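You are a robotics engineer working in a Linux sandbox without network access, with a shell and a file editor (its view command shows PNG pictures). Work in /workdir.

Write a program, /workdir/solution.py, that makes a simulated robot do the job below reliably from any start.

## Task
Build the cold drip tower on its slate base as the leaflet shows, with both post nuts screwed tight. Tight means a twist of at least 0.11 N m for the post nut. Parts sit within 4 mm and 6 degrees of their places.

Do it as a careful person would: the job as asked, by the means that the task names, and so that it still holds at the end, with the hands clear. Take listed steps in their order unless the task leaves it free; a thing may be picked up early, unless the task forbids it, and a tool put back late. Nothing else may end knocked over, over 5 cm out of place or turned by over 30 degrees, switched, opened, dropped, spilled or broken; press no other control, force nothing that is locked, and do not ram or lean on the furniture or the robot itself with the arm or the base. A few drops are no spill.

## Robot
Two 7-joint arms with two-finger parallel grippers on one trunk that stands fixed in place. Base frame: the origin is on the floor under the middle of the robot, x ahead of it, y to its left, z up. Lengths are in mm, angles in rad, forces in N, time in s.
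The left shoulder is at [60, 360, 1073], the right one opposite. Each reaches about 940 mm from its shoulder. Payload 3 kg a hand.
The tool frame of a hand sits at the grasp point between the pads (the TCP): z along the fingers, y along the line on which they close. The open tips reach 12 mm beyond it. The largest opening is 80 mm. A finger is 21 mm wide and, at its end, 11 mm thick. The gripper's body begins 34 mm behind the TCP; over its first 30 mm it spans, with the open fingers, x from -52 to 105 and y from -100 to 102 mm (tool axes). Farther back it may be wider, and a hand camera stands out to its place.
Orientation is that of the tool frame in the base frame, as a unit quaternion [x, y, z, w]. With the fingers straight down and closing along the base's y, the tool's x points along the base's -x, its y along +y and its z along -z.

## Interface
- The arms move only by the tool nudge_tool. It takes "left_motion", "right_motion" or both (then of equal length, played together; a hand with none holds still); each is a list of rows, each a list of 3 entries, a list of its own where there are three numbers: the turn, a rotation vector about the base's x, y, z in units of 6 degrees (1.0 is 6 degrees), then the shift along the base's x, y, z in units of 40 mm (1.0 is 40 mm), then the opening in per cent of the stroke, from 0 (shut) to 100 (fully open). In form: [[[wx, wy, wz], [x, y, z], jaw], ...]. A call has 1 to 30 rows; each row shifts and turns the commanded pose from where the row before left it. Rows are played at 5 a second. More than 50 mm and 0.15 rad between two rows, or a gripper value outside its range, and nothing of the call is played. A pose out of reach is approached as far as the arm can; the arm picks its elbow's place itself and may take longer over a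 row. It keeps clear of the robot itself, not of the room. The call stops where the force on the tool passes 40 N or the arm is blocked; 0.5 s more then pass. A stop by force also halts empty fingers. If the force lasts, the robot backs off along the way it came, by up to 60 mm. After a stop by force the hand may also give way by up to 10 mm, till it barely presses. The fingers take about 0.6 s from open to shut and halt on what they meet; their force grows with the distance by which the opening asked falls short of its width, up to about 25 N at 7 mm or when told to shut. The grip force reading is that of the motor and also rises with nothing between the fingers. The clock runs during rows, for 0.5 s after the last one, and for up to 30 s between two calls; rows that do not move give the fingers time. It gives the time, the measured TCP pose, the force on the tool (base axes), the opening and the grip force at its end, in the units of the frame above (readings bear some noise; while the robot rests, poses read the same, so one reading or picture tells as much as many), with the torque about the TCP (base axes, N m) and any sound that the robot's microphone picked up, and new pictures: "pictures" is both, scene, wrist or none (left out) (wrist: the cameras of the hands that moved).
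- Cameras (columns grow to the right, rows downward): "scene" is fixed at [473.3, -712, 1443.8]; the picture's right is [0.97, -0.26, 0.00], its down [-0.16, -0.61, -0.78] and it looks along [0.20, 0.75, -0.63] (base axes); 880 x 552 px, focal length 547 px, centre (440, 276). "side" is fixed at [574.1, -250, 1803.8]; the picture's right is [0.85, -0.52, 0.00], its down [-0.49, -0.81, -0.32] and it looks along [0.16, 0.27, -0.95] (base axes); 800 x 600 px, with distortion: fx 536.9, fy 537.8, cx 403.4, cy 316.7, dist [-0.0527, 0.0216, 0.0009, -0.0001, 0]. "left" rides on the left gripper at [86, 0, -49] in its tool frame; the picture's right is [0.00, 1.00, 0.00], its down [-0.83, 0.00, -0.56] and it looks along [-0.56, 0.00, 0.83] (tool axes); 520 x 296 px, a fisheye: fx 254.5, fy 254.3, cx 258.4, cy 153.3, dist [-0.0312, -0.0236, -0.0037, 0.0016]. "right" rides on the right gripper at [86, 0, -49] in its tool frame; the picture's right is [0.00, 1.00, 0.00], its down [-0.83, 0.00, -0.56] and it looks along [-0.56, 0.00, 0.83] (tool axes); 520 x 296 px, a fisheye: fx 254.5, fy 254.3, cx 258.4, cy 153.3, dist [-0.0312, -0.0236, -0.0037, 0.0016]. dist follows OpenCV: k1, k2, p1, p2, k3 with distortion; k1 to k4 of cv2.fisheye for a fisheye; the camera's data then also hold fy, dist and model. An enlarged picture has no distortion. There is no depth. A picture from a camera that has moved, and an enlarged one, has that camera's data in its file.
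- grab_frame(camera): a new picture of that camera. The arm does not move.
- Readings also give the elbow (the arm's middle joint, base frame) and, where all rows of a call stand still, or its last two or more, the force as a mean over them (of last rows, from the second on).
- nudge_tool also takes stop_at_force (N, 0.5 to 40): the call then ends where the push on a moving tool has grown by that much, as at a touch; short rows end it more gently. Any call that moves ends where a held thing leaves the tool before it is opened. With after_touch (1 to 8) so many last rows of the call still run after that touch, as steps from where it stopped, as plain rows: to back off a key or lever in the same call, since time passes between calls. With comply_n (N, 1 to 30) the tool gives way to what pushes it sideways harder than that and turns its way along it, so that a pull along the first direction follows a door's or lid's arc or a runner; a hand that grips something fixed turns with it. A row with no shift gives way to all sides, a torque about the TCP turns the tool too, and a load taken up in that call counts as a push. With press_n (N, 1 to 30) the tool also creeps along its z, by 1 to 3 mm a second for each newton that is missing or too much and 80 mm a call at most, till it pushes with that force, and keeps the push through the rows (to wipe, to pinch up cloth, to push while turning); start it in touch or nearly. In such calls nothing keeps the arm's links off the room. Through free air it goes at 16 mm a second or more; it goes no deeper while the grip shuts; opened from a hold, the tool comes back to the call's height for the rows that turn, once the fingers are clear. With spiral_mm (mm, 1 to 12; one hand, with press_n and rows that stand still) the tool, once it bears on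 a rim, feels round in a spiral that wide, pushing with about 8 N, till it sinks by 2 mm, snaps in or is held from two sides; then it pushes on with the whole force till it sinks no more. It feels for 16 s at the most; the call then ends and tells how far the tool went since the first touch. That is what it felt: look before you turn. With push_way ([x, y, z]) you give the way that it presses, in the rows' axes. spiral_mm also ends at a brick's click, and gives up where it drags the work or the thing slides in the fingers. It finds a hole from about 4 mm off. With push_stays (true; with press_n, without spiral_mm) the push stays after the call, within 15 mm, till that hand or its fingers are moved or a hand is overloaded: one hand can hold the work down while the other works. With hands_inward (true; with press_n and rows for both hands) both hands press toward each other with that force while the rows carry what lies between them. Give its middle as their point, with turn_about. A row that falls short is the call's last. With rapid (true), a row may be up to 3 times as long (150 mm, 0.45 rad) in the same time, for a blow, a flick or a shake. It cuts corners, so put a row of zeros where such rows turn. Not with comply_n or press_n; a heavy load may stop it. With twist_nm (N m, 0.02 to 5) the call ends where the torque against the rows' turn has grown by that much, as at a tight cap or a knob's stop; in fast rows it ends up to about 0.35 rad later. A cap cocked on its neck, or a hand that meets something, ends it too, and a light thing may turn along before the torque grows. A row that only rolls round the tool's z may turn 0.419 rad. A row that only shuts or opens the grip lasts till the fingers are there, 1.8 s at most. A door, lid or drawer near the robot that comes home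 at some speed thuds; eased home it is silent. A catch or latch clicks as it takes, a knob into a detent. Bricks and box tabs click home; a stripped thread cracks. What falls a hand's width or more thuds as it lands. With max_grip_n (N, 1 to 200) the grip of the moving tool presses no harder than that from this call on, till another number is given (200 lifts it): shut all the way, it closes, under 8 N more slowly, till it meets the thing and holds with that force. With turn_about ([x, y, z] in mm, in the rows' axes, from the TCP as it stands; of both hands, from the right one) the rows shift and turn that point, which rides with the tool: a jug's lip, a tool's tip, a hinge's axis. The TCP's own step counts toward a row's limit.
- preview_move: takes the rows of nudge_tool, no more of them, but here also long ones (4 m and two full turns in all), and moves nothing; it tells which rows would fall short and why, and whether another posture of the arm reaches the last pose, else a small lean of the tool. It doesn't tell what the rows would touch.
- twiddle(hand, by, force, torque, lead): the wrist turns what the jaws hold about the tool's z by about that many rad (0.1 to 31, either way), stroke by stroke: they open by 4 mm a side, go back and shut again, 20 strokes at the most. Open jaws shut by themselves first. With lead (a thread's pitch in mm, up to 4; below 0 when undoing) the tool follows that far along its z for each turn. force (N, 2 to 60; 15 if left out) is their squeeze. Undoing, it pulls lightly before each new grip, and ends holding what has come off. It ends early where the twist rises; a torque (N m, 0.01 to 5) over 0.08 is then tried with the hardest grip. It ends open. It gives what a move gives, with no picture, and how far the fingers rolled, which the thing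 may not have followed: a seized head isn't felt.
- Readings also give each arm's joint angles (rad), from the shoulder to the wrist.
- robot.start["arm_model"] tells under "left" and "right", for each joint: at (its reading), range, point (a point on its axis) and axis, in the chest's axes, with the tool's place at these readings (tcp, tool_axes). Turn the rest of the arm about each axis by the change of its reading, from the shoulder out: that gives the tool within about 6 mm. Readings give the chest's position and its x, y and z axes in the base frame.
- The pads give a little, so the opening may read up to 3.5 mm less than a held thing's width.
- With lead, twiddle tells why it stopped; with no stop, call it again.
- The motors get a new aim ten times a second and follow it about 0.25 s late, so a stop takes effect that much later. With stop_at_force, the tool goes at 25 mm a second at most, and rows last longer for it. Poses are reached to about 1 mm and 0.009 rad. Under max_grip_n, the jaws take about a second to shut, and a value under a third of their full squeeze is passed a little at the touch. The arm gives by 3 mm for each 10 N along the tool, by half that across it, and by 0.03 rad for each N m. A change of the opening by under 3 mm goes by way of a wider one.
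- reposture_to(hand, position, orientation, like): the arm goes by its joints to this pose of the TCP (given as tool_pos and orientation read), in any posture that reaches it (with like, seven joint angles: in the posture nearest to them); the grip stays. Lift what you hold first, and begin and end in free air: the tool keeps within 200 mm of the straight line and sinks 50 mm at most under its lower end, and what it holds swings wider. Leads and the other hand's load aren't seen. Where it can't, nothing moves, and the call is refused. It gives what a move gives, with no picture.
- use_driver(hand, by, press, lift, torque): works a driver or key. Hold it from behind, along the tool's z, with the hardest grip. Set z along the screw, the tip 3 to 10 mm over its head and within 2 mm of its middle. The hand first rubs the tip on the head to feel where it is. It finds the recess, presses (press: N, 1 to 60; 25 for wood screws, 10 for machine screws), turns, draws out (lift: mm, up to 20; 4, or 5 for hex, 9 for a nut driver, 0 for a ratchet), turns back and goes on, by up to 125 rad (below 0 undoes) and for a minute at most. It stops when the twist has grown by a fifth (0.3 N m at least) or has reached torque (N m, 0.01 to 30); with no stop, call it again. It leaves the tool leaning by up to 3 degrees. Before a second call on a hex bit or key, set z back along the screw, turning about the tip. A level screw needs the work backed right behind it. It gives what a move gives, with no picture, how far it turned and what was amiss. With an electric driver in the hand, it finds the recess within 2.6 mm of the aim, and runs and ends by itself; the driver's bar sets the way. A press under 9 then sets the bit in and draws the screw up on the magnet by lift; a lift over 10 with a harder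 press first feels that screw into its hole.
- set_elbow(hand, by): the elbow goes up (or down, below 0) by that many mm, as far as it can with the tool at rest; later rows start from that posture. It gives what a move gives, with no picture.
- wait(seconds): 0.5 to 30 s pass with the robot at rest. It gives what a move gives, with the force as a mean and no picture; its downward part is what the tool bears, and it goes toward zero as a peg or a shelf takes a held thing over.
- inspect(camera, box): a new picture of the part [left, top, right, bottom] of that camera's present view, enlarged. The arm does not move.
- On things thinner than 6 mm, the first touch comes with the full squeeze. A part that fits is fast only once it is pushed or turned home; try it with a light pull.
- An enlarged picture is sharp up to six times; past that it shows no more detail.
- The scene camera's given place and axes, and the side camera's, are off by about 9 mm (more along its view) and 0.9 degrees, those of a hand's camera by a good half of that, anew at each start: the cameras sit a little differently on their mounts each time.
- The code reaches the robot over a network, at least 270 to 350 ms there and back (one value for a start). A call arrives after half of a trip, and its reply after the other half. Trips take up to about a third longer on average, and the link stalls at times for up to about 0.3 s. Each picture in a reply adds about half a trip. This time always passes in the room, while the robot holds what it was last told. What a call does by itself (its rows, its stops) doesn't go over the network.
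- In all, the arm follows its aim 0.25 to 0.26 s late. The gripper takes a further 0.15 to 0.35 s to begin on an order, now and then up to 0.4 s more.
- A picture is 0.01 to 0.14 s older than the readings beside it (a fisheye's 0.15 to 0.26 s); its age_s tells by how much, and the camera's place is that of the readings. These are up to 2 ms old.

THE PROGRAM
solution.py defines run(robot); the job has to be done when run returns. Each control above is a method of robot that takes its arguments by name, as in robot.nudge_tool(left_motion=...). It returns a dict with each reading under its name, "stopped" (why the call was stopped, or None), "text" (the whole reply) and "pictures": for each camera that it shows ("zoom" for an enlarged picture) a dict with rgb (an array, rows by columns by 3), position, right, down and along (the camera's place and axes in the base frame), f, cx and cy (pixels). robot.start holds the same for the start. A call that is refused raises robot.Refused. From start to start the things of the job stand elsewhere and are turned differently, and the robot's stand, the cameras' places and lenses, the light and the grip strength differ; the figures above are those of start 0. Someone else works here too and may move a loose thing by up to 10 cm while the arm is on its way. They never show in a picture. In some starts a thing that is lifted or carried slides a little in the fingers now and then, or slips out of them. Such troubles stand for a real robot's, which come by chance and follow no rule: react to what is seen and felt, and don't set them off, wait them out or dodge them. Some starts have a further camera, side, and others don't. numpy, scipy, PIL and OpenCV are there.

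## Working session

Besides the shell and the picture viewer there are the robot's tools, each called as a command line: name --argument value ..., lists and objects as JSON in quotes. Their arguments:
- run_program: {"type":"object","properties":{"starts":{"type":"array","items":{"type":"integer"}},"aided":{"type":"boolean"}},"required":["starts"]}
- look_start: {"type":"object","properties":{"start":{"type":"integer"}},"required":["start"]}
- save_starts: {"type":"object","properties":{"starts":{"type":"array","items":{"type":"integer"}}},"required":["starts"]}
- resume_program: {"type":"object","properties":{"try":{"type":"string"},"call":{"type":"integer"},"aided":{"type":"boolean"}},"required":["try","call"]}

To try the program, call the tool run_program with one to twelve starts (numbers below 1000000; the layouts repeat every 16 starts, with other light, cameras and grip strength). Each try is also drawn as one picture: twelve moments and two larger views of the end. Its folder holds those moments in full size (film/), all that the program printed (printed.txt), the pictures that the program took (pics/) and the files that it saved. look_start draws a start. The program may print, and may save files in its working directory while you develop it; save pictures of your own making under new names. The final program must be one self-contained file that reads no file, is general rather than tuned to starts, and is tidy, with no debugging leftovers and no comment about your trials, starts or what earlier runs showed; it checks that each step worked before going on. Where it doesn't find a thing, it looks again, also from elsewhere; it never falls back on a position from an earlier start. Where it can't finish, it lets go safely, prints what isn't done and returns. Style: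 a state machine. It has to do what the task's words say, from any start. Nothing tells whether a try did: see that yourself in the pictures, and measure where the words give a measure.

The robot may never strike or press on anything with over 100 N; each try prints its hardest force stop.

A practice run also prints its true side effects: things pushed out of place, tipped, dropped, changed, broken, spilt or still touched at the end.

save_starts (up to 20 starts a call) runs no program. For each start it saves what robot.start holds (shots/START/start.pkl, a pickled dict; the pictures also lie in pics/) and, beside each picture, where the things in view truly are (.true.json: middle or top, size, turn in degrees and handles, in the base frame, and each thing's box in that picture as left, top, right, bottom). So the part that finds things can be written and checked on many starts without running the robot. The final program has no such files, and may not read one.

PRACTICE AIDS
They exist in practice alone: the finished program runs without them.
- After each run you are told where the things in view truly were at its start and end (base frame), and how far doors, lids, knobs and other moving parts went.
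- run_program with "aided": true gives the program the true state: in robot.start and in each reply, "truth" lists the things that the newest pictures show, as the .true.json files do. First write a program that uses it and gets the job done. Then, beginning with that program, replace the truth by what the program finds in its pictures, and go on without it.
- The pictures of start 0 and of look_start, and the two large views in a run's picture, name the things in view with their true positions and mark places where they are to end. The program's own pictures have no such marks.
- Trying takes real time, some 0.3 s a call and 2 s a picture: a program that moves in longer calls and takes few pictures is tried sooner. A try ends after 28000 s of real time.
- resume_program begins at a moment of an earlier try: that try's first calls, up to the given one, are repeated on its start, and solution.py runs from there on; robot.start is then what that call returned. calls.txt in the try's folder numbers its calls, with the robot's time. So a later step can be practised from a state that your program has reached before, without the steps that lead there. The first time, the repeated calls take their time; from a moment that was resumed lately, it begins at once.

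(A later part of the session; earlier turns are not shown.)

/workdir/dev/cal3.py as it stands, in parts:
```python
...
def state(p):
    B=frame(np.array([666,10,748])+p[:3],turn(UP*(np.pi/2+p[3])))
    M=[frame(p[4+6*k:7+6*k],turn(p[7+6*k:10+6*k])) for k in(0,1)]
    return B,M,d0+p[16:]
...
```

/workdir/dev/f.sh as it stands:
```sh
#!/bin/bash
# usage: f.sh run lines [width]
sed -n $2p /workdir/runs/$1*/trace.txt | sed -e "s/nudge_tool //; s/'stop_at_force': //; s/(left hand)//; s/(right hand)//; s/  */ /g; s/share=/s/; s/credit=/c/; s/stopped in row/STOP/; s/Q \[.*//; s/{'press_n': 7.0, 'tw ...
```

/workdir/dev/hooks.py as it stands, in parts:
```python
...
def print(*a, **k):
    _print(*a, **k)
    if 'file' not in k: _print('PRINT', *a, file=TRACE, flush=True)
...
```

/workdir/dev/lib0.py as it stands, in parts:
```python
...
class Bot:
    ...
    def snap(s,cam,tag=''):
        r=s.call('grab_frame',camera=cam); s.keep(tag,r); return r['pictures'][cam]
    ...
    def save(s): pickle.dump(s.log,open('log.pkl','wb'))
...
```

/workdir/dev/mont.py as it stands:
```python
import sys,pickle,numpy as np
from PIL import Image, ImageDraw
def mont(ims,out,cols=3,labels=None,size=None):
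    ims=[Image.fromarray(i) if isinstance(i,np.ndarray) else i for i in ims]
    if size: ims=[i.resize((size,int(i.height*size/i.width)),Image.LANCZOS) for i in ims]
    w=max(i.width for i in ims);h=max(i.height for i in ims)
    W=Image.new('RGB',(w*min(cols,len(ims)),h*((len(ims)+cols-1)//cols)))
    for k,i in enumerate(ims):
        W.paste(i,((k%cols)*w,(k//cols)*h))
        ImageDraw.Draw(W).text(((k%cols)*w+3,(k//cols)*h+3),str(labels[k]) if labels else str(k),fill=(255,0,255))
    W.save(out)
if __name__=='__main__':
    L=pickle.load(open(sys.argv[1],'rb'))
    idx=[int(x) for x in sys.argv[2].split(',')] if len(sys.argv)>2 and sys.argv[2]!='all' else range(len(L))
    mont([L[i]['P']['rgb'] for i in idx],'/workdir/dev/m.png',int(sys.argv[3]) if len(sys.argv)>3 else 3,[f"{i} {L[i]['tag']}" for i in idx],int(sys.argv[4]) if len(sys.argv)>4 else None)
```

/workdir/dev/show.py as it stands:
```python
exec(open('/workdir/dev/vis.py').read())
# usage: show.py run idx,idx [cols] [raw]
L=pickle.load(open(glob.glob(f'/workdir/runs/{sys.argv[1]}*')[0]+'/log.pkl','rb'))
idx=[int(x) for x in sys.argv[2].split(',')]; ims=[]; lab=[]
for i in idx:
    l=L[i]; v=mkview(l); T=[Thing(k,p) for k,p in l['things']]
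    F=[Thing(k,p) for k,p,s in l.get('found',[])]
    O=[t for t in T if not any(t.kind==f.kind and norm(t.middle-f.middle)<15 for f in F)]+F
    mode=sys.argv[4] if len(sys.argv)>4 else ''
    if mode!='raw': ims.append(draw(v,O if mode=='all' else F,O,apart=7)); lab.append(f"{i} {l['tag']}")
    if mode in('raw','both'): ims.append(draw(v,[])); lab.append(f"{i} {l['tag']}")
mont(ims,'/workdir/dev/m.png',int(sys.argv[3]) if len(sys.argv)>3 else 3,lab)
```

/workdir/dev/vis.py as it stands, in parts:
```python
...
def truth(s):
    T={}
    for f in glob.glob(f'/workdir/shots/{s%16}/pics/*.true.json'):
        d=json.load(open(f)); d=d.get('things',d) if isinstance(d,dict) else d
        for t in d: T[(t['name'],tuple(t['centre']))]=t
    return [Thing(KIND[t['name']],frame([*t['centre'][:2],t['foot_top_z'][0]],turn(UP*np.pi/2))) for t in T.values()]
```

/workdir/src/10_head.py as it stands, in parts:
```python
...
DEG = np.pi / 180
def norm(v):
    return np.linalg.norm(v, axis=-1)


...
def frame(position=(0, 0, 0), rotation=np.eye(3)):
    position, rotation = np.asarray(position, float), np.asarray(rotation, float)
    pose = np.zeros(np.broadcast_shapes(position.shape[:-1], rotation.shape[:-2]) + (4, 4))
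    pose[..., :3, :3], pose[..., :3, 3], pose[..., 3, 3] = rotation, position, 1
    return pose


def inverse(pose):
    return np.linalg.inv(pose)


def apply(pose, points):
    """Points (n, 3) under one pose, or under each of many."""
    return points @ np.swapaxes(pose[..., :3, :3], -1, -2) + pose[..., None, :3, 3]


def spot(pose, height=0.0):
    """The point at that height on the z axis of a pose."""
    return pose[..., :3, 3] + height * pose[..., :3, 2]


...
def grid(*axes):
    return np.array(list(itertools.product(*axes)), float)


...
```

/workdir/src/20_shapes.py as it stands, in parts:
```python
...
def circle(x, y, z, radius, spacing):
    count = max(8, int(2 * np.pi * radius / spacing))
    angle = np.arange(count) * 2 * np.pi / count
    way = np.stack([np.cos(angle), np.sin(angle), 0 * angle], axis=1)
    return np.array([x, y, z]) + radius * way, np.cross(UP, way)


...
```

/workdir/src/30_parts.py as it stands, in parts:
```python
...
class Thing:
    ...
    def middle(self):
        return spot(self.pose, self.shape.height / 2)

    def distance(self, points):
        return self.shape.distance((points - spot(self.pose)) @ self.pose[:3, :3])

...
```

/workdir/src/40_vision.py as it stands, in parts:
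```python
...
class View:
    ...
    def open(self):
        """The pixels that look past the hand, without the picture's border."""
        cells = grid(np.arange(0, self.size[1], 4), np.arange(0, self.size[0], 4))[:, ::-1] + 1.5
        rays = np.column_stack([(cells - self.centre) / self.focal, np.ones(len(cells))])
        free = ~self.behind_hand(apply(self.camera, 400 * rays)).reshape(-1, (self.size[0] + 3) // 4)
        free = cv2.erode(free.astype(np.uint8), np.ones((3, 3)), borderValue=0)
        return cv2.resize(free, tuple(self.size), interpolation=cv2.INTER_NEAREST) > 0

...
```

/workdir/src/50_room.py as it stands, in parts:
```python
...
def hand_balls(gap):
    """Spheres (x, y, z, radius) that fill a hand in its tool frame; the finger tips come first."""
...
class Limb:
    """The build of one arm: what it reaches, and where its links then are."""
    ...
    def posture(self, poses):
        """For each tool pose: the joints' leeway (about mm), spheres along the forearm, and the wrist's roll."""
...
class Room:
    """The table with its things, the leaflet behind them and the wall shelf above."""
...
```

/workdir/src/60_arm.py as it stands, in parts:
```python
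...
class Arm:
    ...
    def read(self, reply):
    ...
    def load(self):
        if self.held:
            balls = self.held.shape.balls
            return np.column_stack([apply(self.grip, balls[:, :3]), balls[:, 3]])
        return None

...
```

```bash
cd /workdir; dev/f.sh 025_start24 96,122 170; echo; dev/f.sh 025_start24 296,385 170
```

```text
 TRUTH [('rk post', [665, -214, 837], -58, 0)]
 v49 dark post s0.90 c0.73 d=[ 0.5 2.1 -2.6] at=[ 666. -211.9 751.7] lean=[ 0.1 -0.2]
 v49 dark post s0.77 c0.63 d=[-0.4 -0.1 0. ] at=[ 665.1 -214.1 754.4] lean=[0. 0.]
choose dark post #132 t=434.1 cpu=247
approach funnel #132 t=434.1 cpu=247 left cost=9 step=3 from=[731.4 105.4 756.9] tilt=0
 v50 funnel s0.13 c0.12 d=[-2.1 -6. 0. ] at=[729.3 99.4 748.4] lean=[0. 0.]
PRINT approach: the funnel is not where it was
recover funnel #136 t=452.5 cpu=248
 TRUTH []
withdraw funnel #137 t=452.5 cpu=248
 #139 {15} p=[730.6, 103.7, 868.5] F=[0.4, -0.9, 0.6] M=[0.01, -0.02, 0.01] gap=78.0 
recheck funnel #139 t=461.5 cpu=248
 v51 funnel s0.11 c0.11 d=[ 5.8 -5.9 2.8] at=[737.3 99.4 751.1] lean=[0.1 0.7]
 examine funnel [731.4 105.4 756.9] v52 -> [737.3 99.5 759.6] 1 0.11 0.11
seek funnel #143 t=473.1 cpu=251
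 #146 {} p=[543.6, 54.2, 967.5] F=[-0.7, -0.1, 0.5] M=[0.01, -0.03, 0.02] gap=78.0 
 search funnel up=True n=4415 v[53, 54] 1s [([683, 123, 757], 0, 0.73), ([694, 111, 757], 0, 0.23), ([709, 156, 757], 0, 0.2)]
choose #147 t=488.3 cpu=253
approach funnel #147 t=488.3 cpu=254 left cost=9 step=3 from=[682.7 122.9 756.9] tilt=0
 v55 funnel s0.88 c0.84 d=[0.1 0.2 0.4] at=[682.8 123.1 748.8] lean=[-0. 0.1]
 #151 {6} p=[681.6, 121.7, 774.8] F=[-0.4, -0.7, 0.0] M=[-0.01, -0.01, 0.02] gap=78.0 
grasp funnel #151 t=508.4 cpu=254
 v56 funnel s0.79 c0.32 d=[-0.1 -0.2 0. ] at=[682.7 123. 748.8] lean=[-0. 0.1]
 #153 {6} p=[681.9, 123.2, 768.7] F=[-0.1, -0.9, 0.3] M=[-0.01, -0.01, 0.01] gap=78.0 
lift funnel #154 t=517.3 cpu=255
 #155 {15} p=[681.3, 124.2, 802.7] F=[-0.3, 0.2, -0.2] M=[-0.03, 0.02, -0.02] gap=55.7 
 v57 funnel s0.86 c0.62 d=[-0.7 0.5 0.7] at=[681.5 123.9 783.4] lean=[-0. 0.]

grasp spreader #282 t=947.8 cpu=286
 v93 spreader s0.94 c0.70 d=[0.1 0.1 0.1] at=[ 809.9 -407.7 748.2] lean=[-0.1 -0. ]
 #284 {6} p=[809.5, -408.1, 773.1] F=[0.9, 0.5, -0.4] M=[-0.02, 0.0, 0.0] gap=33.5 
lift spreader #285 t=954.4 cpu=287
 #286 {15} p=[808.8, -407.2, 808.6] F=[-0.3, -0.3, -0.7] M=[-0.01, 0.02, 0.0] gap=12.5 
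 v94 spreader s0.93 c0.54 d=[-0.7 -0.1 -0. ] at=[ 808.9 -407.2 783.4] lean=[0.1 0. ]
 v94 spreader s0.92 c0.53 d=[-0. -0. 0.] at=[ 808.9 -407.2 783.4] lean=[0.1 0. ]
carry spreader #287 t=957.4 cpu=287
 #288 {} p=[808.4, -407.8, 958.1] F=[-0.5, 0.0, -0.1] M=[-0.01, 0.02, 0.01] gap=0.1 heard: thud | STOP 10 : the held thing left the tool; the commanded pose is now the me
PRINT carry: the right hand has lost what it held
recover spreader #288 t=964.3 cpu=288
 TRUTH []
withdraw spreader #289 t=964.3 cpu=288
 #291 {15} p=[802.4, -414.2, 996.2] F=[0.0, 0.3, 0.2] M=[0.05, -0.02, -0.01] gap=33.9 
recheck spreader #291 t=971.5 cpu=288
 v95 spreader s0.95 c0.89 d=[ 6.6 -8.7 0.3] at=[ 816.5 -416.4 748.5] lean=[ 0.1 -0. ]
 examine spreader [ 809.9 -407.7 759.1] v96 -> [ 816.5 -416.4 759.4] 0 0.95 0.89
choose spreader #295 t=985.3 cpu=290
approach spreader #295 t=985.3 cpu=291 right cost=13 step=9 from=[ 816.5 -416.4 759.4] tilt=-12
 v97 spreader s0.92 c0.85 d=[-0. -0.2 -0.4] at=[ 816.5 -416.6 748.1] lean=[ 0.1 -0. ]
 #299 {6} p=[817.1, -416.8, 777.6] F=[0.6, 0.2, 0.2] M=[-0.03, -0.04, 0.0] gap=33.9 
grasp spreader #299 t=1003.3 cpu=292
 v98 spreader s0.91 c0.71 d=[0. 0.1 0.1] at=[ 816.5 -416.6 748.2] lean=[ 0.1 -0.1]
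 #301 {6} p=[815.8, -417.0, 772.6] F=[-0.4, 0.5, -0.2] M=[0.01, -0.01, 0.01] gap=33.9 
lift spreader #302 t=1009.6 cpu=292
 #303 {15} p=[816.2, -416.6, 808.2] F=[-0.5, -0.5, -0.5] M=[0.0, -0.01, 0.01] gap=12.8 
 v99 spreader s0.93 c0.44 d=[-0.5 -0.2 -0.1] at=[ 816.4 -416.4 783.7] lean=[ 0.1 -0.1]
 v99 spreader s0.93 c0.44 d=[ 0.1 -0.1 -0. ] at=[ 816.5 -416.5 783.8] lean=[ 0. -0.1]
carry spreader #304 t=1012.7 cpu=293
PRINT carry: the spreader can't be set down as it is held
recover spreader #304 t=1012.7 cpu=293
 TRUTH [('preader', [816, -417, 794], -100, 0)]
carry spreader #305 t=1012.7 cpu=293
PRINT carry: the spreader can't be set down as it is held
recover spreader #305 t=1012.7 cpu=293
 TRUTH [('preader', [816, -417, 794], -100, 0)]
carry spreader #306 t=1012.7 cpu=293
PRINT carry: the spreader can't be set down as it is held
recover spreader #306 t=1012.7 cpu=293
 TRUTH [('preader', [816, -417, 794], -100, 0)]
carry spreader #307 t=1012.7 cpu=293
PRINT carry: the spreader can't be set down as it is held
recover spreader #307 t=1012.7 cpu=293
 TRUTH [('preader', [816, -417, 794], -100, 0)]
 #309 {15} p=[816.1, -416.7, 808.9] F=[-0.7, -0.9, -0.5] M=[-0.01, -0.01, 0.05] gap=12.8 
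carry spreader #309 t=1024.3 cpu=293
PRINT carry: the spreader can't be set down as it is held
recover spreader #309 t=1024.3 cpu=293
 TRUTH [('preader', [816, -417, 795], -100, 0)]
let_go spreader #310 t=1024.3 cpu=293
 #311 {4} p=[816.9, -415.6, 772.6] F=[0.8, -0.2, -0.6] M=[-0.03, -0.02, 0.03] gap=12.8 STOP 12 : FORCE
release spreader #311 t=1029.8 cpu=293 short=0.00 tool=[132.1 -0. 11.7]
verify spreader #313 t=1035.2 cpu=293
 TRUTH [('preader', [816, -416, 759], -100, 0)]
 v100 spreader s0.92 c0.85 d=[-0.7 -0.7 -0.3] at=[ 816.5 -416.2 747.9] lean=[ 0. -0.2]
 v100 spreader s0.91 c0.85 d=[-0.6 -0.8 0. ] at=[ 816.6 -416.4 748.2] lean=[-0.1 -0.1]
choose spreader #315 t=1035.2 cpu=293
approach spreader #315 t=1035.2 cpu=294 right cost=13 step=9 from=[ 816.6 -416.4 759.1] tilt=-12
 v101 spreader s0.92 c0.81 d=[ 0.2 -0.3 -0.2] at=[ 816.8 -416.7 748. ] lean=[-0. -0.1]
 #320 {6} p=[815.9, -418.5, 776.7] F=[-0.3, 0.3, 0.4] M=[-0.02, 0.0, 0.0] gap=33.8 
grasp spreader #320 t=1058.0 cpu=294
 v102 spreader s0.95 c0.80 d=[0.4 0. 0.3] at=[ 817.2 -416.6 748.3] lean=[-0.1 0. ]
 #322 {6} p=[817.1, -416.9, 773.5] F=[0.5, 0.3, -0.6] M=[0.01, 0.03, -0.01] gap=33.8 
lift spreader #323 t=1064.2 cpu=295
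 #324 {15} p=[816.5, -417.1, 809.0] F=[0.5, -0.2, -0.2] M=[0.02, -0.01, 0.02] gap=12.8 
 v103 spreader s0.91 c0.63 d=[-0. 0.3 -0. ] at=[ 816.7 -416.7 783.7] lean=[ 0. -0.]
 v103 spreader s0.91 c0.63 d=[-0. 0. -0.] at=[ 816.6 -416.7 783.7] lean=[0. 0.]
carry spreader #325 t=1067.2 cpu=295
align spreader #327 t=1082.5 cpu=296
 v104 spreader s0.95 c0.59 d=[0. 0.1 0. ] at=[ 665.7 -141.7 990.3] lean=[ 0. -0.3]
 v104 spreader s0.96 c0.59 d=[ 0. 0. -0.] at=[ 665.7 -141.7 990.3] lean=[ 0. -0.4]
 v104 basket s0.78 c0.59 d=[-0.3 0.8 0. ] at=[ 664.7 -138.5 918.4] lean=[0. 0.]
 #329 {5} p=[665.6, -138.2, 1003.3] F=[0.0, 0.1, -0.5] M=[-0.01, 0.0, 0.02] gap=12.8 
 v105 spreader s0.93 c0.67 d=[ 0. 0.1 -0. ] at=[ 665.6 -138.5 978. ] lean=[-0.1 0.2]
 v105 spreader s0.93 c0.67 d=[-0. -0. -0.] at=[ 665.6 -138.5 978. ] lean=[-0.1 0.2]
 v105 basket s0.79 c0.62 d=[-0. 0.4 0. ] at=[ 664.8 -138.3 918.4] lean=[0. 0.]
 #331 {5} p=[665.2, -138.7, 994.1] F=[-0.5, -0.9, -0.3] M=[0.01, -0.01, 0.0] gap=12.8 
insert spreader #331 t=1092.8 cpu=298 short=9.36 tool=[ 50.1 0.4 -12. ]
 #332 {3.5} p=[665.2, -138.2, 984.8] F=[-0.3, 0.0, 0.4] M=[-0.02, -0.04, -0.01] gap=12.8 STOP 9 : FORCE
release spreader #332 t=1096.3 cpu=298 short=0.06 tool=[ 50.1 0.4 -12. ]
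verify spreader #334 t=1101.7 cpu=298
 TRUTH [('preader', [664, -139, 970], -6, 0)]
 v106 spreader s0.97 c0.37 d=[ 0.1 0.3 -0.3] at=[ 665.1 -138.5 959.1] lean=[-0.1 -0.2]
 v106 spreader s0.96 c0.31 d=[-0.1 0. 0. ] at=[ 664.9 -138.8 959.4] lean=[0. 0.]
choose spreader #336 t=1101.7 cpu=299
approach shelf #336 t=1101.7 cpu=299 right cost=12 step=10 from=[ 825.7 -264.7 763.4] tilt=-32
 v107 shelf s0.97 c0.73 d=[-0.3 -0.3 -0.2] at=[ 825.4 -265. 758.2] lean=[ 0. -0.]
 #340 {6} p=[825.0, -275.5, 776.6] F=[-0.4, 0.9, -0.4] M=[-0.02, 0.03, 0.02] gap=76.4 
grasp shelf #340 t=1123.0 cpu=300
 v108 shelf s0.85 c0.26 d=[-0.1 0.2 0.2] at=[ 825.3 -264.8 758.4] lean=[ 0. -0.]
```

```bash
cd /workdir; for r in 025_start27 025_start28 025_start30 025_start32; do grep -A40 "^review" runs/$r/trace.txt | grep share | awk '{printf "%s:%s ", $2, substr($0,index($0,"share=")+6,4)} END{print ""}'; done; grep -A22 "^review" runs/025_start27/trace.txt | cut -c1-150 | head -12; echo; dev/f.sh 025_start34 440,470 170;  grep -B12 -A6 "met something over the nut" runs/022_start23/trace.txt | cut -c1-200
```

```text
carafe:0.84 dark:0.93 dark:0.86 funnel:0.81 shelf:0.86 glass:0.91 pale:0.92 pale:0.88 basket:0.74 spreader:0.85 shelf:0.78 nut:0.88 nut:0.91 tank:0.81 lid:0.83 needle:0.87 
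carafe:0.69 dark:0.88 dark:0.91 funnel:0.75 shelf:0.86 glass:0.86 pale:0.84 pale:0.89 basket:0.62 spreader:0.81 shelf:0.77 nut:0.92 nut:0.88 tank:0.73 lid:0.81 needle:0.86 
carafe:0.73 dark:0.76 dark:0.75 funnel:0.77 shelf:0.69 glass:0.85 pale:0.89 pale:0.79 basket:0.68 spreader:0.79 shelf:0.67 nut:0.84 nut:0.86 tank:0.71 lid:0.76 needle:0.82 
carafe:0.79 dark:0.83 dark:0.89 funnel:0.86 shelf:0.87 glass:0.92 pale:0.91 pale:0.84 basket:0.74 spreader:0.84 shelf:0.61 nut:0.90 nut:0.93 tank:0.78 lid:0.85 needle:0.82 
review #528 t=1746.9 cpu=287
    v133 carafe share=0.84 credit=0.60 d=[ 0.   0.4 -0.8] at=[663.8 -89.7 777.7] lean=[0. 0.]
    v133 dark post share=0.93 credit=0.82 d=[ 0.7  0.8 -0.3] at=[665.1 -16.  754.1] lean=[0. 0.]
    v133 dark post share=0.86 credit=0.72 d=[ 1.4 -0.   0. ] at=[ 664.5 -163.8  754.5] lean=[0. 0.]
    v133 funnel share=0.81 credit=0.31 d=[-0.   0.2 -0.4] at=[663.3 -89.3 849.1] lean=[0. 0.]
    v133 shelf share=0.86 credit=0.63 d=[ 0.3 -0.1 -0.6] at=[665.5 -89.6 895.9] lean=[0. 0.]
    v133 glass share=0.91 credit=0.90 d=[ 0.4 -0.3 -0.5] at=[664.9 -90.5 886. ] lean=[0. 0.]
    v133 pale post share=0.92 credit=0.74 d=[ 0.3 -0.2 -0.4] at=[665.7 -16.5 906.1] lean=[0. 0.]
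    v133 pale post share=0.88 credit=0.68 d=[-0.3  0.8 -0.4] at=[ 664.  -163.1  906.1] lean=[0. 0.]
    v133 basket share=0.74 credit=0.55 d=[ 0.2 -0.5 -0.4] at=[665.3 -89.8 918.1] lean=[0. 0.]
    v133 spreader share=0.85 credit=0.51 d=[ 0.3 -0.2 -0.2] at=[664.7 -89.9 959.3] lean=[0. 0.]
    v133 shelf share=0.78 credit=0.46 d=[-0.1 -0.2 -0.1] at=[ 664.9  -89.8 1024.4] lean=[0. 0.]

 #415 {8} p=[666.9, 32.3, 1048.5] F=[0.2, 0.2, 0.1] M=[0.03, 0.0, 0.03] gap=34.8 
 #416 {8} p=[666.8, 32.1, 1048.9] F=[-0.4, 0.3, 0.3] M=[0.0, 0.03, 0.03] gap=34.8 
 #419 {15} p=[664.8, -158.2, 1073.3] F=[-0.2, 0.3, -0.2] M=[0.01, -0.01, -0.02] gap=79.6 
verify nut #421 t=1427.0 cpu=318
 TRUTH [('le post', [666, 33, 977], -138, 0), ('r shelf', [665, -40, 1029], -91, 0), ('preader', [667, -41, 970], -171, 0), ('ost nut', [666, 33, 1044], -99, 0)]
 v118 nut s0.87 c0.78 d=[ 0.1 -0.7 -0.2] at=[ 666. 32.2 1033.8] lean=[0.2 0.1]
 v118 nut s0.85 c0.77 d=[ 0.1 -0.5 0. ] at=[ 666. 32.4 1034. ] lean=[0. 0.]
choose nut #423 t=1427.0 cpu=319
approach nut #423 t=1427.0 cpu=320 right cost=9 step=12 from=[ 534.4 -222.1 757.8] tilt=-12
 v119 nut s0.81 c0.76 d=[ 0.1 0.5 -0.1] at=[ 534.5 -221.5 747.9] lean=[0. 0.]
 #429 {6} p=[534.6, -229.9, 796.1] F=[0.3, 0.5, -0.6] M=[-0.03, -0.02, 0.03] gap=46.7 STOP 7 : FORCE
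PRINT approach: the hand met something over the nut
recover nut #429 t=1454.8 cpu=320
 TRUTH [('er tank', [554, -124, 793], -173, 0), (' needle', [605, -281, 799], -90, 3), ('ost nut', [534, -222, 758], 146, 0)]
withdraw nut #430 t=1454.8 cpu=320
 #432 {15} p=[536.1, -238.9, 835.6] F=[0.0, 0.0, -0.5] M=[0.01, 0.01, -0.03] gap=46.7 
recheck nut #432 t=1461.5 cpu=320
 v120 nut s0.73 c0.71 d=[-0. -0.7 1.2] at=[ 534.5 -222.2 749.1] lean=[-0.4 -0.3]
 examine nut [ 534.5 -221.5 757.7] v121 -> [ 534.4 -222.3 758.9] 1 0.73 0.71
choose nut #436 t=1473.0 cpu=322
approach nut #436 t=1473.0 cpu=323 right cost=10 step=12 from=[ 534.4 -222.3 758.9] tilt=-12
 v122 nut s0.65 c0.62 d=[-0.3 0.3 -0.4] at=[ 534.2 -221.9 748.7] lean=[-0.4 -0.3]
 #440 {6} p=[532.9, -226.7, 771.6] F=[-1.1, -0.5, 0.2] M=[0.0, 0.01, -0.02] gap=46.7 
grasp nut #440 t=1490.8 cpu=323
 v123 nut s0.76 c0.72 d=[ 0. -0.4 -0.5] at=[ 534.2 -222.3 748.2] lean=[-0.3 -0.3]
 #442 {6} p=[534.3, -222.4, 765.8] F=[0.2, -0.2, 0.8] M=[0.02, 0.01, 0.01] gap=46.7 
lift nut #443 t=1497.8 cpu=324
 #444 {15} p=[533.8, -221.8, 801.3] F=[-0.6, 0.2, -0.1] M=[-0.03, 0.02, -0.04] gap=25.1 
 v124 nut s0.90 c0.82 d=[ 0.7 -0.9 0. ] at=[ 534.5 -223. 783.7] lean=[-0.1 -0.1]
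 v124 nut s0.89 c0.82 d=[-0. -0. 0.] at=[ 534.4 -223. 783.6] lean=[-0. -0.]
carry nut #445 t=1500.8 cpu=324
    #416 nudge_tool {'stop_at_force': 10} p=[664.8, 33.3, 1066.4] F=[-0.2, -0.1, -0.3] M=[0.01, 0.0, 0.0] gap=55.5 
    #417 nudge_tool {'stop_at_force': 5} p=[664.8, 32.3, 1065.9] F=[-0.6, -0.1, -0.5] M=[-0.01, -0.01, -0.02] gap=55.5 
    #418 nudge_tool {'stop_at_force': 3.5} p=[664.3, 32.4, 1039.7] F=[0.9, -0.2, 0.1] M=[0.0, -0.02, 0.01] gap=55.5 stopped in row 21 (left hand): FORCE
release shelf #418 t=1160.6 cpu=227 short=-0.03 tool=[-89.8  -0.3 -21.9]
verify shelf #420 t=1164.5 cpu=227
    TRUTH [('r shelf', [665, 10, 1029], -90, 0)]
    v148 shelf share=0.91 credit=0.80 d=[-0.2  0.1 -0.2] at=[ 664.5   10.1 1024. ] lean=[-0.2  0.2]
    v148 shelf share=0.86 credit=0.76 d=[-0.1  0.5  0. ] at=[ 664.6   10.6 1024.2] lean=[0. 0.]
choose shelf #422 t=1164.5 cpu=227
approach nut #422 t=1164.5 cpu=227 right cost=10 step=11 from=[ 631.3 -146.5  758.1] tilt=-12
    v149 nut share=0.77 credit=0.74 d=[0.4 0.2 0.1] at=[ 631.7 -146.2  748.3] lean=[0. 0.]
    #428 nudge_tool {'stop_at_force': 6} p=[633.2, -153.7, 803.7] F=[0.3, 0.3, -0.8] M=[-0.01, 0.0, -0.01] gap=47.1 stopped in row 4 (right hand): FORCE
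PRINT approach: the hand met something over the nut
recover nut #428 t=1183.8 cpu=228
withdraw nut #428 t=1183.8 cpu=228
    #430 nudge_tool {'stop_at_force': 15} p=[635.9, -162.6, 843.4] F=[-0.4, -0.6, -1.0] M=[-0.03, -0.01, 0.01] gap=47.1 
recheck nut #430 t=1187.3 cpu=228
    v150 nut share=0.67 credit=0.65 d=[-0.5 -0.5  1. ] at=[ 631.2 -146.7  749.3] lean=[-0.1 -0.3]
    examine nut [ 631.7 -146.2  758.2] v151 -> [ 631.2 -146.8  759.1] 0 0.67 0.65
```

```bash
cd /workdir; cat > dev/t_met.py <<'E'
exec(open('/workdir/dev/vis.py').read())
for run,idx,p in (('025_start34',119,[534.6,-229.9,796.1]),('022_start23',149,[633.2,-153.7,803.7])):
    L=pickle.load(open(f'/workdir/runs/{run}/log.pkl','rb')); l=L[idx]
    T=[Thing(k,p_) for k,p_ in l['things']]
    room=Room(); room.things=T; room.base=T[0]
    pose=frame(p,l['tool'][:3,:3]); limb=Limb(np.array([60.,-360,1073]))
    B=hand_balls(47); C=apply(pose,B[:,:3])
    print(run,limb.state(pose)[3:]/DEG)
    _,links,_=limb.posture(pose[None])
    for t in T:
        d=t.distance(C)-B[:,3]; d2=(t.distance(links[0])-62).min()
        if min(d.min(),d2)<45: print('  ',t.kind,t.middle,round(d.min(),1),B[d.argmin()],round(d2))
    print([(t['name'],t['centre'],t['tilt']) for t in L[idx+1]['truth']])
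E
python3 dev/t_met.py; grep -n "approach nut #423" -A3 runs/025_start34/trace.txt | cut -c1-250
```

```text
025_start34 [105.26   0.25 -11.72]
   tank [ 554.28 -124.16  792.98] 42.8 [-41.  -7. -59.  13.] 132
   needle [ 604.95 -280.58  798.98] 19.5 [  0. -48. -84.  31.] 118
   nut [ 534.37 -222.06  757.83] 20.7 [  4.  -29.5   5.5   6.5] 176
[('dark post', [666.0, 34.0, 837.0], 0), ('pale post', [666.0, 33.0, 977.0], 0), ('tower shelf', [665.0, -40.0, 1029.0], 0), ('dark post', [665.0, -114.0, 837.0], 0), ('pale post', [665.0, -114.0, 977.0], 0), ('tower shelf', [665.0, -40.0, 901.0], 0), ('amber carafe', [666.0, -39.0, 817.0], 0), ('carafe funnel', [666.0, -39.0, 857.0], 0), ('brew glass', [666.0, -40.0, 921.0], 0), ('coffee basket', [667.0, -40.0, 942.0], 0), ('copper spreader', [667.0, -41.0, 970.0], 0), ('blue water tank', [554.0, -124.0, 793.0], 0), ('tank lid', [701.0, -292.0, 757.0], 0), ('drip needle', [605.0, -281.0, 799.0], 2), ('post nut', [666.0, 33.0, 1044.0], 0), ('post nut', [534.0, -222.0, 758.0], 0)]
448:approach nut #423 t=1427.0 cpu=320 right cost=9 step=12 from=[ 534.4 -222.1  757.8] tilt=-12
449-    v119 nut share=0.81 credit=0.76 d=[ 0.1  0.5 -0.1] at=[ 534.5 -221.5  747.9] lean=[0. 0.]
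450-    #429 nudge_tool {'stop_at_force': 6} p=[534.6, -229.9, 796.1] F=[0.3, 0.5, -0.6] M=[-0.03, -0.02, 0.03] gap=46.7 stopped in row 7 (right hand): FORCE
451-PRINT approach: the hand met something over the nutTraceback (most recent call last):
  File "/workdir/dev/t_met.py", line 3, in <module>
    L=pickle.load(open(f'/workdir/runs/{run}/log.pkl','rb')); l=L[idx]
                  ~~~~^^^^^^^^^^^^^^^^^^^^^^^^^^^^^^^^^^^^^
FileNotFoundError: [Errno 2] No such file or directory: '/workdir/runs/022_start23/log.pkl'
```

```bash
cd /workdir; cat > dev/t_met.py <<'E'
exec(open('/workdir/dev/vis.py').read())
L=pickle.load(open(f'/workdir/runs/025_start34/log.pkl','rb'))
print([(i,t['tilt'],int(t['yaw'])) for i,l in enumerate(L) for t in l['truth'] if 'needle' in t['name']][::2])
print([(t.kind,t.middle.round()) for t in truth(7) if norm(t.middle[:2]-[631,-146])<170])
E
python3 dev/t_met.py; grep -n "approach nut #422" -A28 runs/022_start23/trace.txt | cut -c1-200 | tail -18; ls runs/022_start23 runs/025_start34; grep -n "^ *42[6-9]\b" runs/022_start23/calls.txt | cut -c1-600
```

```text
[(0, 1, -90), (2, 1, -90), (4, 1, -90), (6, 1, -90), (8, 1, -90), (10, 1, -90), (12, 1, -90), (14, 1, -90), (16, 1, -90), (18, 1, -90), (20, 1, -90), (22, 1, -90), (24, 1, -90), (26, 1, -90), (28, 1, -90), (30, 1, -90), (32, 1, -90), (34, 1, -90), (36, 1, -90), (38, 1, -90), (40, 1, -90), (42, 1, -90), (44, 1, -90), (46, 1, -90), (48, 1, -90), (50, 1, -90), (52, 1, -90), (54, 1, -90), (56, 1, -90), (58, 1, -90), (60, 1, -90), (62, 1, -90), (64, 1, -90), (66, 1, -90), (68, 1, -90), (70, 1, -90), (72, 1, -90), (74, 1, -90), (76, 1, -90), (78, 1, -90), (80, 1, -90), (82, 1, -90), (84, 1, -90), (86, 1, -90), (88, 1, -90), (90, 1, -90), (92, 1, -90), (94, 1, -90), (96, 1, -90), (98, 1, -90), (100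, 1, -90), (102, 1, -90), (104, 1, -90), (106, 1, -90), (108, 1, -90), (110, 1, -90), (112, 1, -90), (114, 1, -90), (116, 1, -90), (118, 1, -90), (120, 2, -89), (122, 2, -89), (124, 2, -89), (126, 2, -89), (128, 2, -89), (130, 2, -89), (132, 2, -89), (134, 2, -89), (136, 2, -89), (138, 2, -89), (140, 2, -89), (142, 2, -89), (144, 2, -89)]
[('tank', array([563., -88., 793.])), ('lid', array([ 570., -293.,  757.])), ('needle', array([ 605., -231.,  799.])), ('nut', array([ 632., -147.,  758.]))]
389-approach nut #434 t=1195.6 cpu=235 right cost=19 step=11 from=[ 631.2 -146.8  759.1] tilt=-0
390-    v152 nut share=0.68 credit=0.65 d=[ 0.7  0.1 -0.3] at=[ 631.9 -146.6  749. ] lean=[-0.1 -0.3]
391-    #438 nudge_tool {'stop_at_force': 6} p=[631.8, -148.6, 769.7] F=[0.7, -0.3, -0.2] M=[-0.03, 0.03, -0.01] gap=47.1 
392-grasp nut #438 t=1212.7 cpu=235
393-    v153 nut share=0.65 credit=0.62 d=[ 0.3 -0.2 -0.2] at=[ 632.2 -146.8  748.8] lean=[-0.  -0.1]
394-    #440 nudge_tool {'stop_at_force': 6} p=[632.9, -148.0, 763.6] F=[-0.5, -0.2, -0.1] M=[-0.02, 0.0, -0.02] gap=47.1 
395-lift nut #441 t=1217.2 cpu=236
396-    #442 nudge_tool {'stop_at_force': 15} p=[632.6, -147.0, 798.7] F=[-0.4, -0.5, 0.4] M=[0.0, 0.01, 0.03] gap=25.0 
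397-    v154 nut share=0.82 credit=0.73 d=[0.4 0.2 0. ] at=[ 632.4 -145.2  784. ] lean=[ 0.1 -0.1]
398-    v154 nut share=0.81 credit=0.73 d=[-0.   0.1  0. ] at=[ 632.4 -145.1  784. ] lean=[ 0.1 -0.1]
399-carry nut #443 t=1219.5 cpu=236
400-align nut #444 t=1228.2 cpu=237
401-    v155 nut share=0.91 credit=0.76 d=[-0.  0.  0.] at=[ 665.2   84.8 1071.8] lean=[-0.3 -0.5]
402-    v155 nut share=0.91 credit=0.76 d=[0. 0. 0.] at=[ 665.3   84.9 1071.8] lean=[-0.3 -0.5]
403-    v155 pale post share=0.76 credit=0.35 d=[-0.2 -0.6  0. ] at=[664.7  83.6 906.2] lean=[0. 0.]
404-    #446 nudge_tool {'stop_at_force': 5} p=[663.2, 83.1, 1074.9] F=[0.5, 0.5, 0.5] M=[0.0, -0.05, 0.0] gap=25.0 
405-    v156 nut share=0.92 credit=0.77 d=[-0.  -0.1  0. ] at=[ 664.    84.2 1060.3] lean=[-0.4  0. ]
406-    v156 nut share=0.93 credit=0.78 d=[0.1 0.1 0. ] at=[ 664.1   84.2 1060.2] lean=[-0.4 -0. ]
runs/022_start23:
calls.txt
film.png
printed.txt
snap.pkl
solution.py
trace.txt

runs/025_start34:
calls.txt
film
film.png
log.pkl
pics
printed.txt
snap.pkl
solution.py
trace.txt
426:426 1180.0 s inspect
427:427 1182.0 s nudge_tool
428:428 1183.8 s nudge_tool
429:429 1184.9 s nudge_tool
```

```bash
cd /workdir; cat > dev/t_met.py <<'E'
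exec(open('/workdir/dev/vis.py').read())
L=pickle.load(open(f'/workdir/runs/025_start34/log.pkl','rb')); l=L[119]
pose=frame([534.6,-229.9,796.1],l['tool'][:3,:3])
print('knob top',apply(inverse(pose),np.array([[605,-281,850.],[605,-281,836],[605,-281,788]])))
print('tank rim',apply(inverse(pose),circle(554,-124,838,29,20)[0]))
S=pickle.load(open('/workdir/runs/022_start23/snap.pkl','rb')); p=S[422]['job'][4]
pose=frame([633.2,-153.7,803.7],p[:3,:3])
print('knob top',apply(inverse(pose),np.array([[605,-231,850.],[605,-231,836]])))
print('tank rim',apply(inverse(pose),circle(563,-88,838,29,20)[0]))
print([(k,q[:3,3].round()) for k,q in S[422]['things'] if norm(q[:2,3]-[632,-147])<150 and q[2,3]<800])
E
python3 dev/t_met.py; ls runs/025_start34/film | head -20; cat dev/hand.py | head -20
```

```text
knob top [[ 55.41 -54.22 -66.79]
 [ 58.26 -54.29 -53.09]
 [ 68.01 -54.5   -6.09]]
tank rim [[ -96.14  -74.39  -23.18]
 [-115.49  -72.75  -19.15]
 [-129.28  -58.79  -16.23]
 [-131.04  -39.03  -15.77]
 [-119.96  -22.73  -18.  ]
 [-101.22  -17.51  -21.87]
 [ -83.58  -25.81  -25.56]
 [ -75.31  -43.75  -27.36]
 [ -80.27  -62.93  -26.42]]
knob top [[ 55.45  48.41 -59.12]
 [ 58.36  48.41 -45.43]]
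tank rim [[ -80.01   21.49  -18.06]
 [ -99.37   22.88  -13.94]
 [-113.33   36.66  -10.98]
 [-115.36   56.39  -10.55]
 [-104.51   72.83  -12.85]
 [ -85.85   78.3   -16.82]
 [ -68.13   70.23  -20.59]
 [ -59.62   52.4   -22.39]
 [ -64.32   33.15  -21.4 ]]
[('dark post', array([664., -64., 754.])), ('tank', array([562., -87., 748.])), ('needle', array([ 604., -230.,  748.])), ('needle stand', array([ 604., -230.,  748.])), ('nut', array([ 631., -146.,  748.])), ('ring', array([ 709., -155.,  748.]))]
00_0s.png
01_45s.png
02_92s.png
03_152s.png
04_273s.png
05_408s.png
06_678s.png
07_933s.png
08_1229s.png
09_1446s.png
10_1689s.png
11_1902s.png
exec(open('dev/side.py').read().split("if __name__")[0])
def rect2(l,ax,w,z0,z1,s):
    h='right';P=l['P']; R=Rot.from_quat(l['st'][h+'_orientation']).as_matrix(); p=np.array(l['st'][h+'_tool_pos'])
    e=R[:,ax[0]]; z=R[:,ax[1]]
    a,bb=np.meshgrid(np.arange(-w,w,1/s),np.arange(z0,z1,1/s))
    q=project(P,p+a[...,None]*e+bb[...,None]*z).astype(np.float32)-0.5
    im=cv2.remap(P['rgb'],q[...,0],q[...,1],cv2.INTER_CUBIC)
    im=Image.fromarray((255*(im/255.)**0.7).astype(np.uint8)); d=ImageDraw.Draw(im)
    for x in range(-w,w,20):
        for y in range(z0,z1,20): d.ellipse(((x+w)*s-1,(y-z0)*s-1,(x+w)*s+1,(y-z0)*s+1),fill=(0,255,0))
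    for x in range(-w,w,20): d.text(((x+w)*s,12),str(x),fill=(255,0,0))
    for y in range(z0,z1,20): d.text((0,(y-z0)*s-4),str(y),fill=(255,0,0))
    print(np.round(R.T@(P['position']-p)))
    return im
mont([rect2(B[18],(0,2),140,-240,40,2),rect2(B[19],(1,2),140,-240,40,2),rect2(B[20],(0,2),140,-240,40,2),rect2(B[22],(0,1),140,-140,140,2),B[23]['P']['rgb'],B[24]['P']['rgb']],'dev/m.png',3)
```

```bash
cd /workdir; cat > dev/t_free.py <<'E'
exec(open('/workdir/dev/vis.py').read())
import matplotlib; matplotlib.use('Agg'); import matplotlib.pyplot as plt
P=[]
def surf(t):
    s=t.shape
    if isinstance(s,Slab): return apply(t.pose,grid(np.linspace(-1,1,30)*s.half[0],np.linspace(-1,1,10)*s.half[1],[s.height]))
    return apply(t.pose,np.vstack([circle(0,0,z,r,3)[0] for r,b,tp in s.drums for z in np.linspace(b,tp,int((tp-b)/4)+2)]))
for d in glob.glob('/workdir/runs/02[25]_*/snap.pkl'):
    try: S=pickle.load(open(d,'rb'))
    except Exception: continue
    N=sorted(S)
    for n,n2 in zip(N,N[1:]):
        s=S[n]; i,tg,st,ai,pk,c=s['job']
        if s['state']=='release': pose=s['arms'][ai][1]
        elif s['state']=='approach' and S[n2]['state']=='insert': pose=pk
        else: continue
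        for k,(kind,p) in enumerate(s['things']):
            t=Thing(kind,p)
            if k!=i and norm(t.middle-spot(pose))<260:
                q=apply(inverse(pose),surf(t)); P.append(q[(q[:,2]<-30)&(np.abs(q[:,:2]).max(1)<150)])
P=np.vstack(P); print(len(P))
fig,ax=plt.subplots(2,3,figsize=(15,10)); B=hand_balls(47)
for a,z in zip(ax.ravel(),(-45,-55,-65,-75,-90,-110)):
    q=P[np.abs(P[:,2]-z)<5]; a.plot(q[:,0],q[:,1],'k.',ms=2); a.set_title(z); a.set_xlim(-120,150); a.set_ylim(-135,135); a.grid()
    for b in B:
        if abs(b[2]-z)<b[3]: a.add_patch(plt.Circle(b[:2],np.sqrt(b[3]**2-(b[2]-z)**2),color='b',alpha=.2))
    for c in ((55.4,-54.2),(55.4,48.4)): a.add_patch(plt.Circle(c,9,color='r',fill=False))
plt.tight_layout(); plt.savefig('/workdir/dev/m.png',dpi=70)
E
python3 dev/t_free.py
```

```text
Traceback (most recent call last):
  File "/workdir/dev/t_free.py", line 2, in <module>
    import matplotlib; matplotlib.use('Agg'); import matplotlib.pyplot as plt
    ^^^^^^^^^^^^^^^^^
ModuleNotFoundError: No module named 'matplotlib'
```

```bash
cd /workdir; python3 - <<'E'
s=open('dev/t_free.py').read()
s=s.replace("import matplotlib; matplotlib.use('Agg'); import matplotlib.pyplot as plt\n","")
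s=s[:s.index('fig,ax')]+'''B=hand_balls(47); ims=[]; lab=[]; K=1.6
px=lambda c:(int((c[0]+120)*K),int((135-c[1])*K))
for z in (-45,-55,-65,-75,-90,-110):
    im=np.full((int(270*K),int(270*K),3),255,np.uint8)
    for g in range(-100,151,50): cv2.line(im,px((g,-135)),px((g,135)),(220,220,220)); cv2.line(im,px((-120,g)),px((150,g)),(220,220,220))
    for b in B:
        if abs(b[2]-z)<b[3]: cv2.circle(im,px(b),int(K*np.sqrt(b[3]**2-(b[2]-z)**2)),(170,170,255),-1)
    for q in P[np.abs(P[:,2]-z)<5]: cv2.circle(im,px(q),0,(0,0,0))
    for c in ((55.4,-54.2),(55.4,48.4)): cv2.circle(im,px(c),int(9*K),(255,0,0))
    ims.append(im); lab.append(str(z))
mont(ims,'/workdir/dev/m.png',3,lab)
'''
open('dev/t_free.py','w').write(s)
E
python3 dev/t_free.py
```

```text
120808
```

View /workdir/dev/m.png

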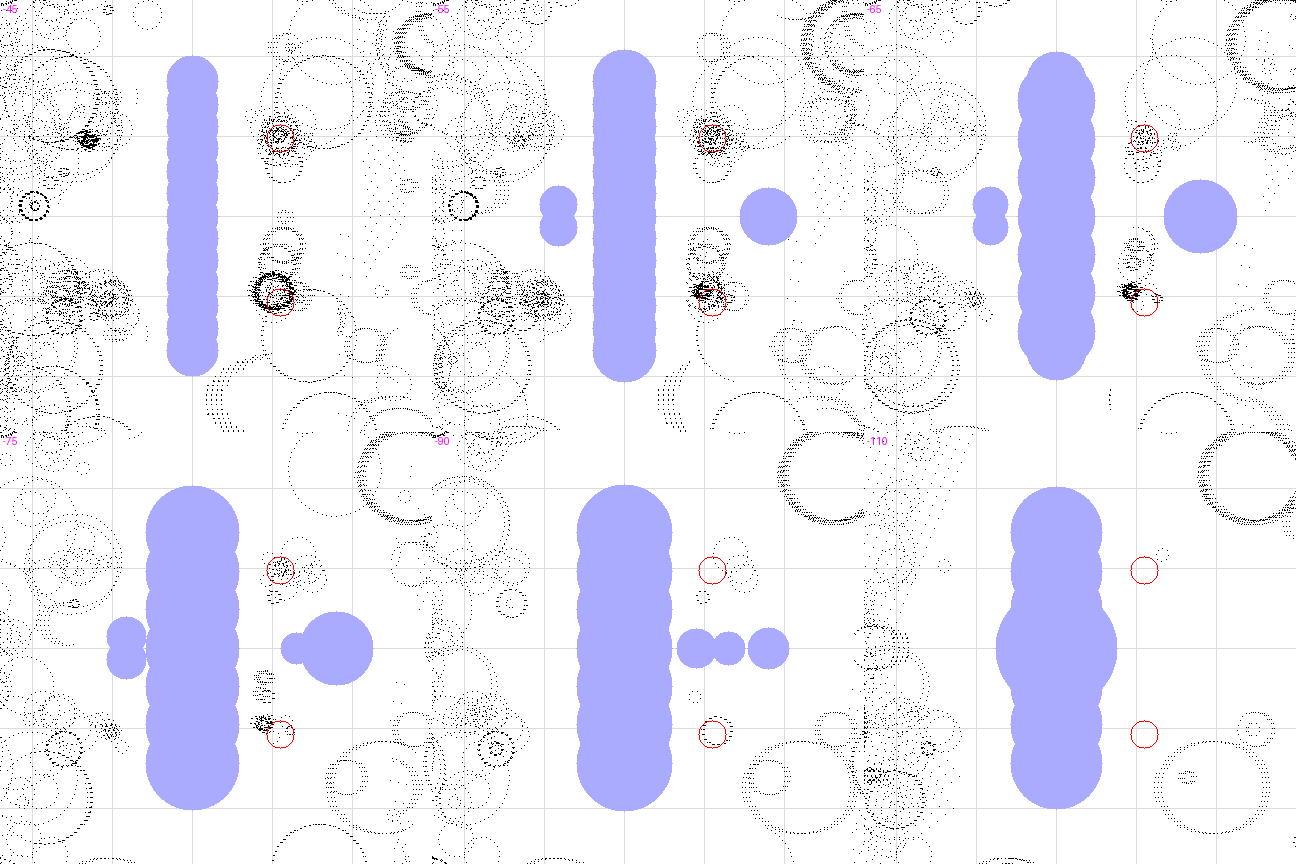

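```bash
cd /workdir; python3 dev/show.py 025_start34 119,120,121 3 raw; python3 - <<'E'
from PIL import Image
a=Image.open('/workdir/runs/025_start34/film/09_1446s.png'); b=Image.open('/workdir/dev/m.png'); print(a.size,b.size)
c=Image.new('RGB',(max(a.width,b.width),a.height+b.height)); c.paste(a,(0,0)); c.paste(b,(0,a.height)); c.save('/workdir/dev/m2.png')
E
sed -n 422,432p runs/025_start34/calls.txt
```

```text
(640, 400) (1560, 520)
422 1428.1 s grab_frame
423 1429.6 s inspect
424 1437.9 s nudge_tool
425 1445.6 s nudge_tool
426 1447.6 s nudge_tool
427 1448.7 s inspect
428 1451.8 s nudge_tool
429 1454.8 s nudge_tool
430 1455.9 s grab_frame
431 1458.2 s nudge_tool
432 1461.5 s nudge_tool
```

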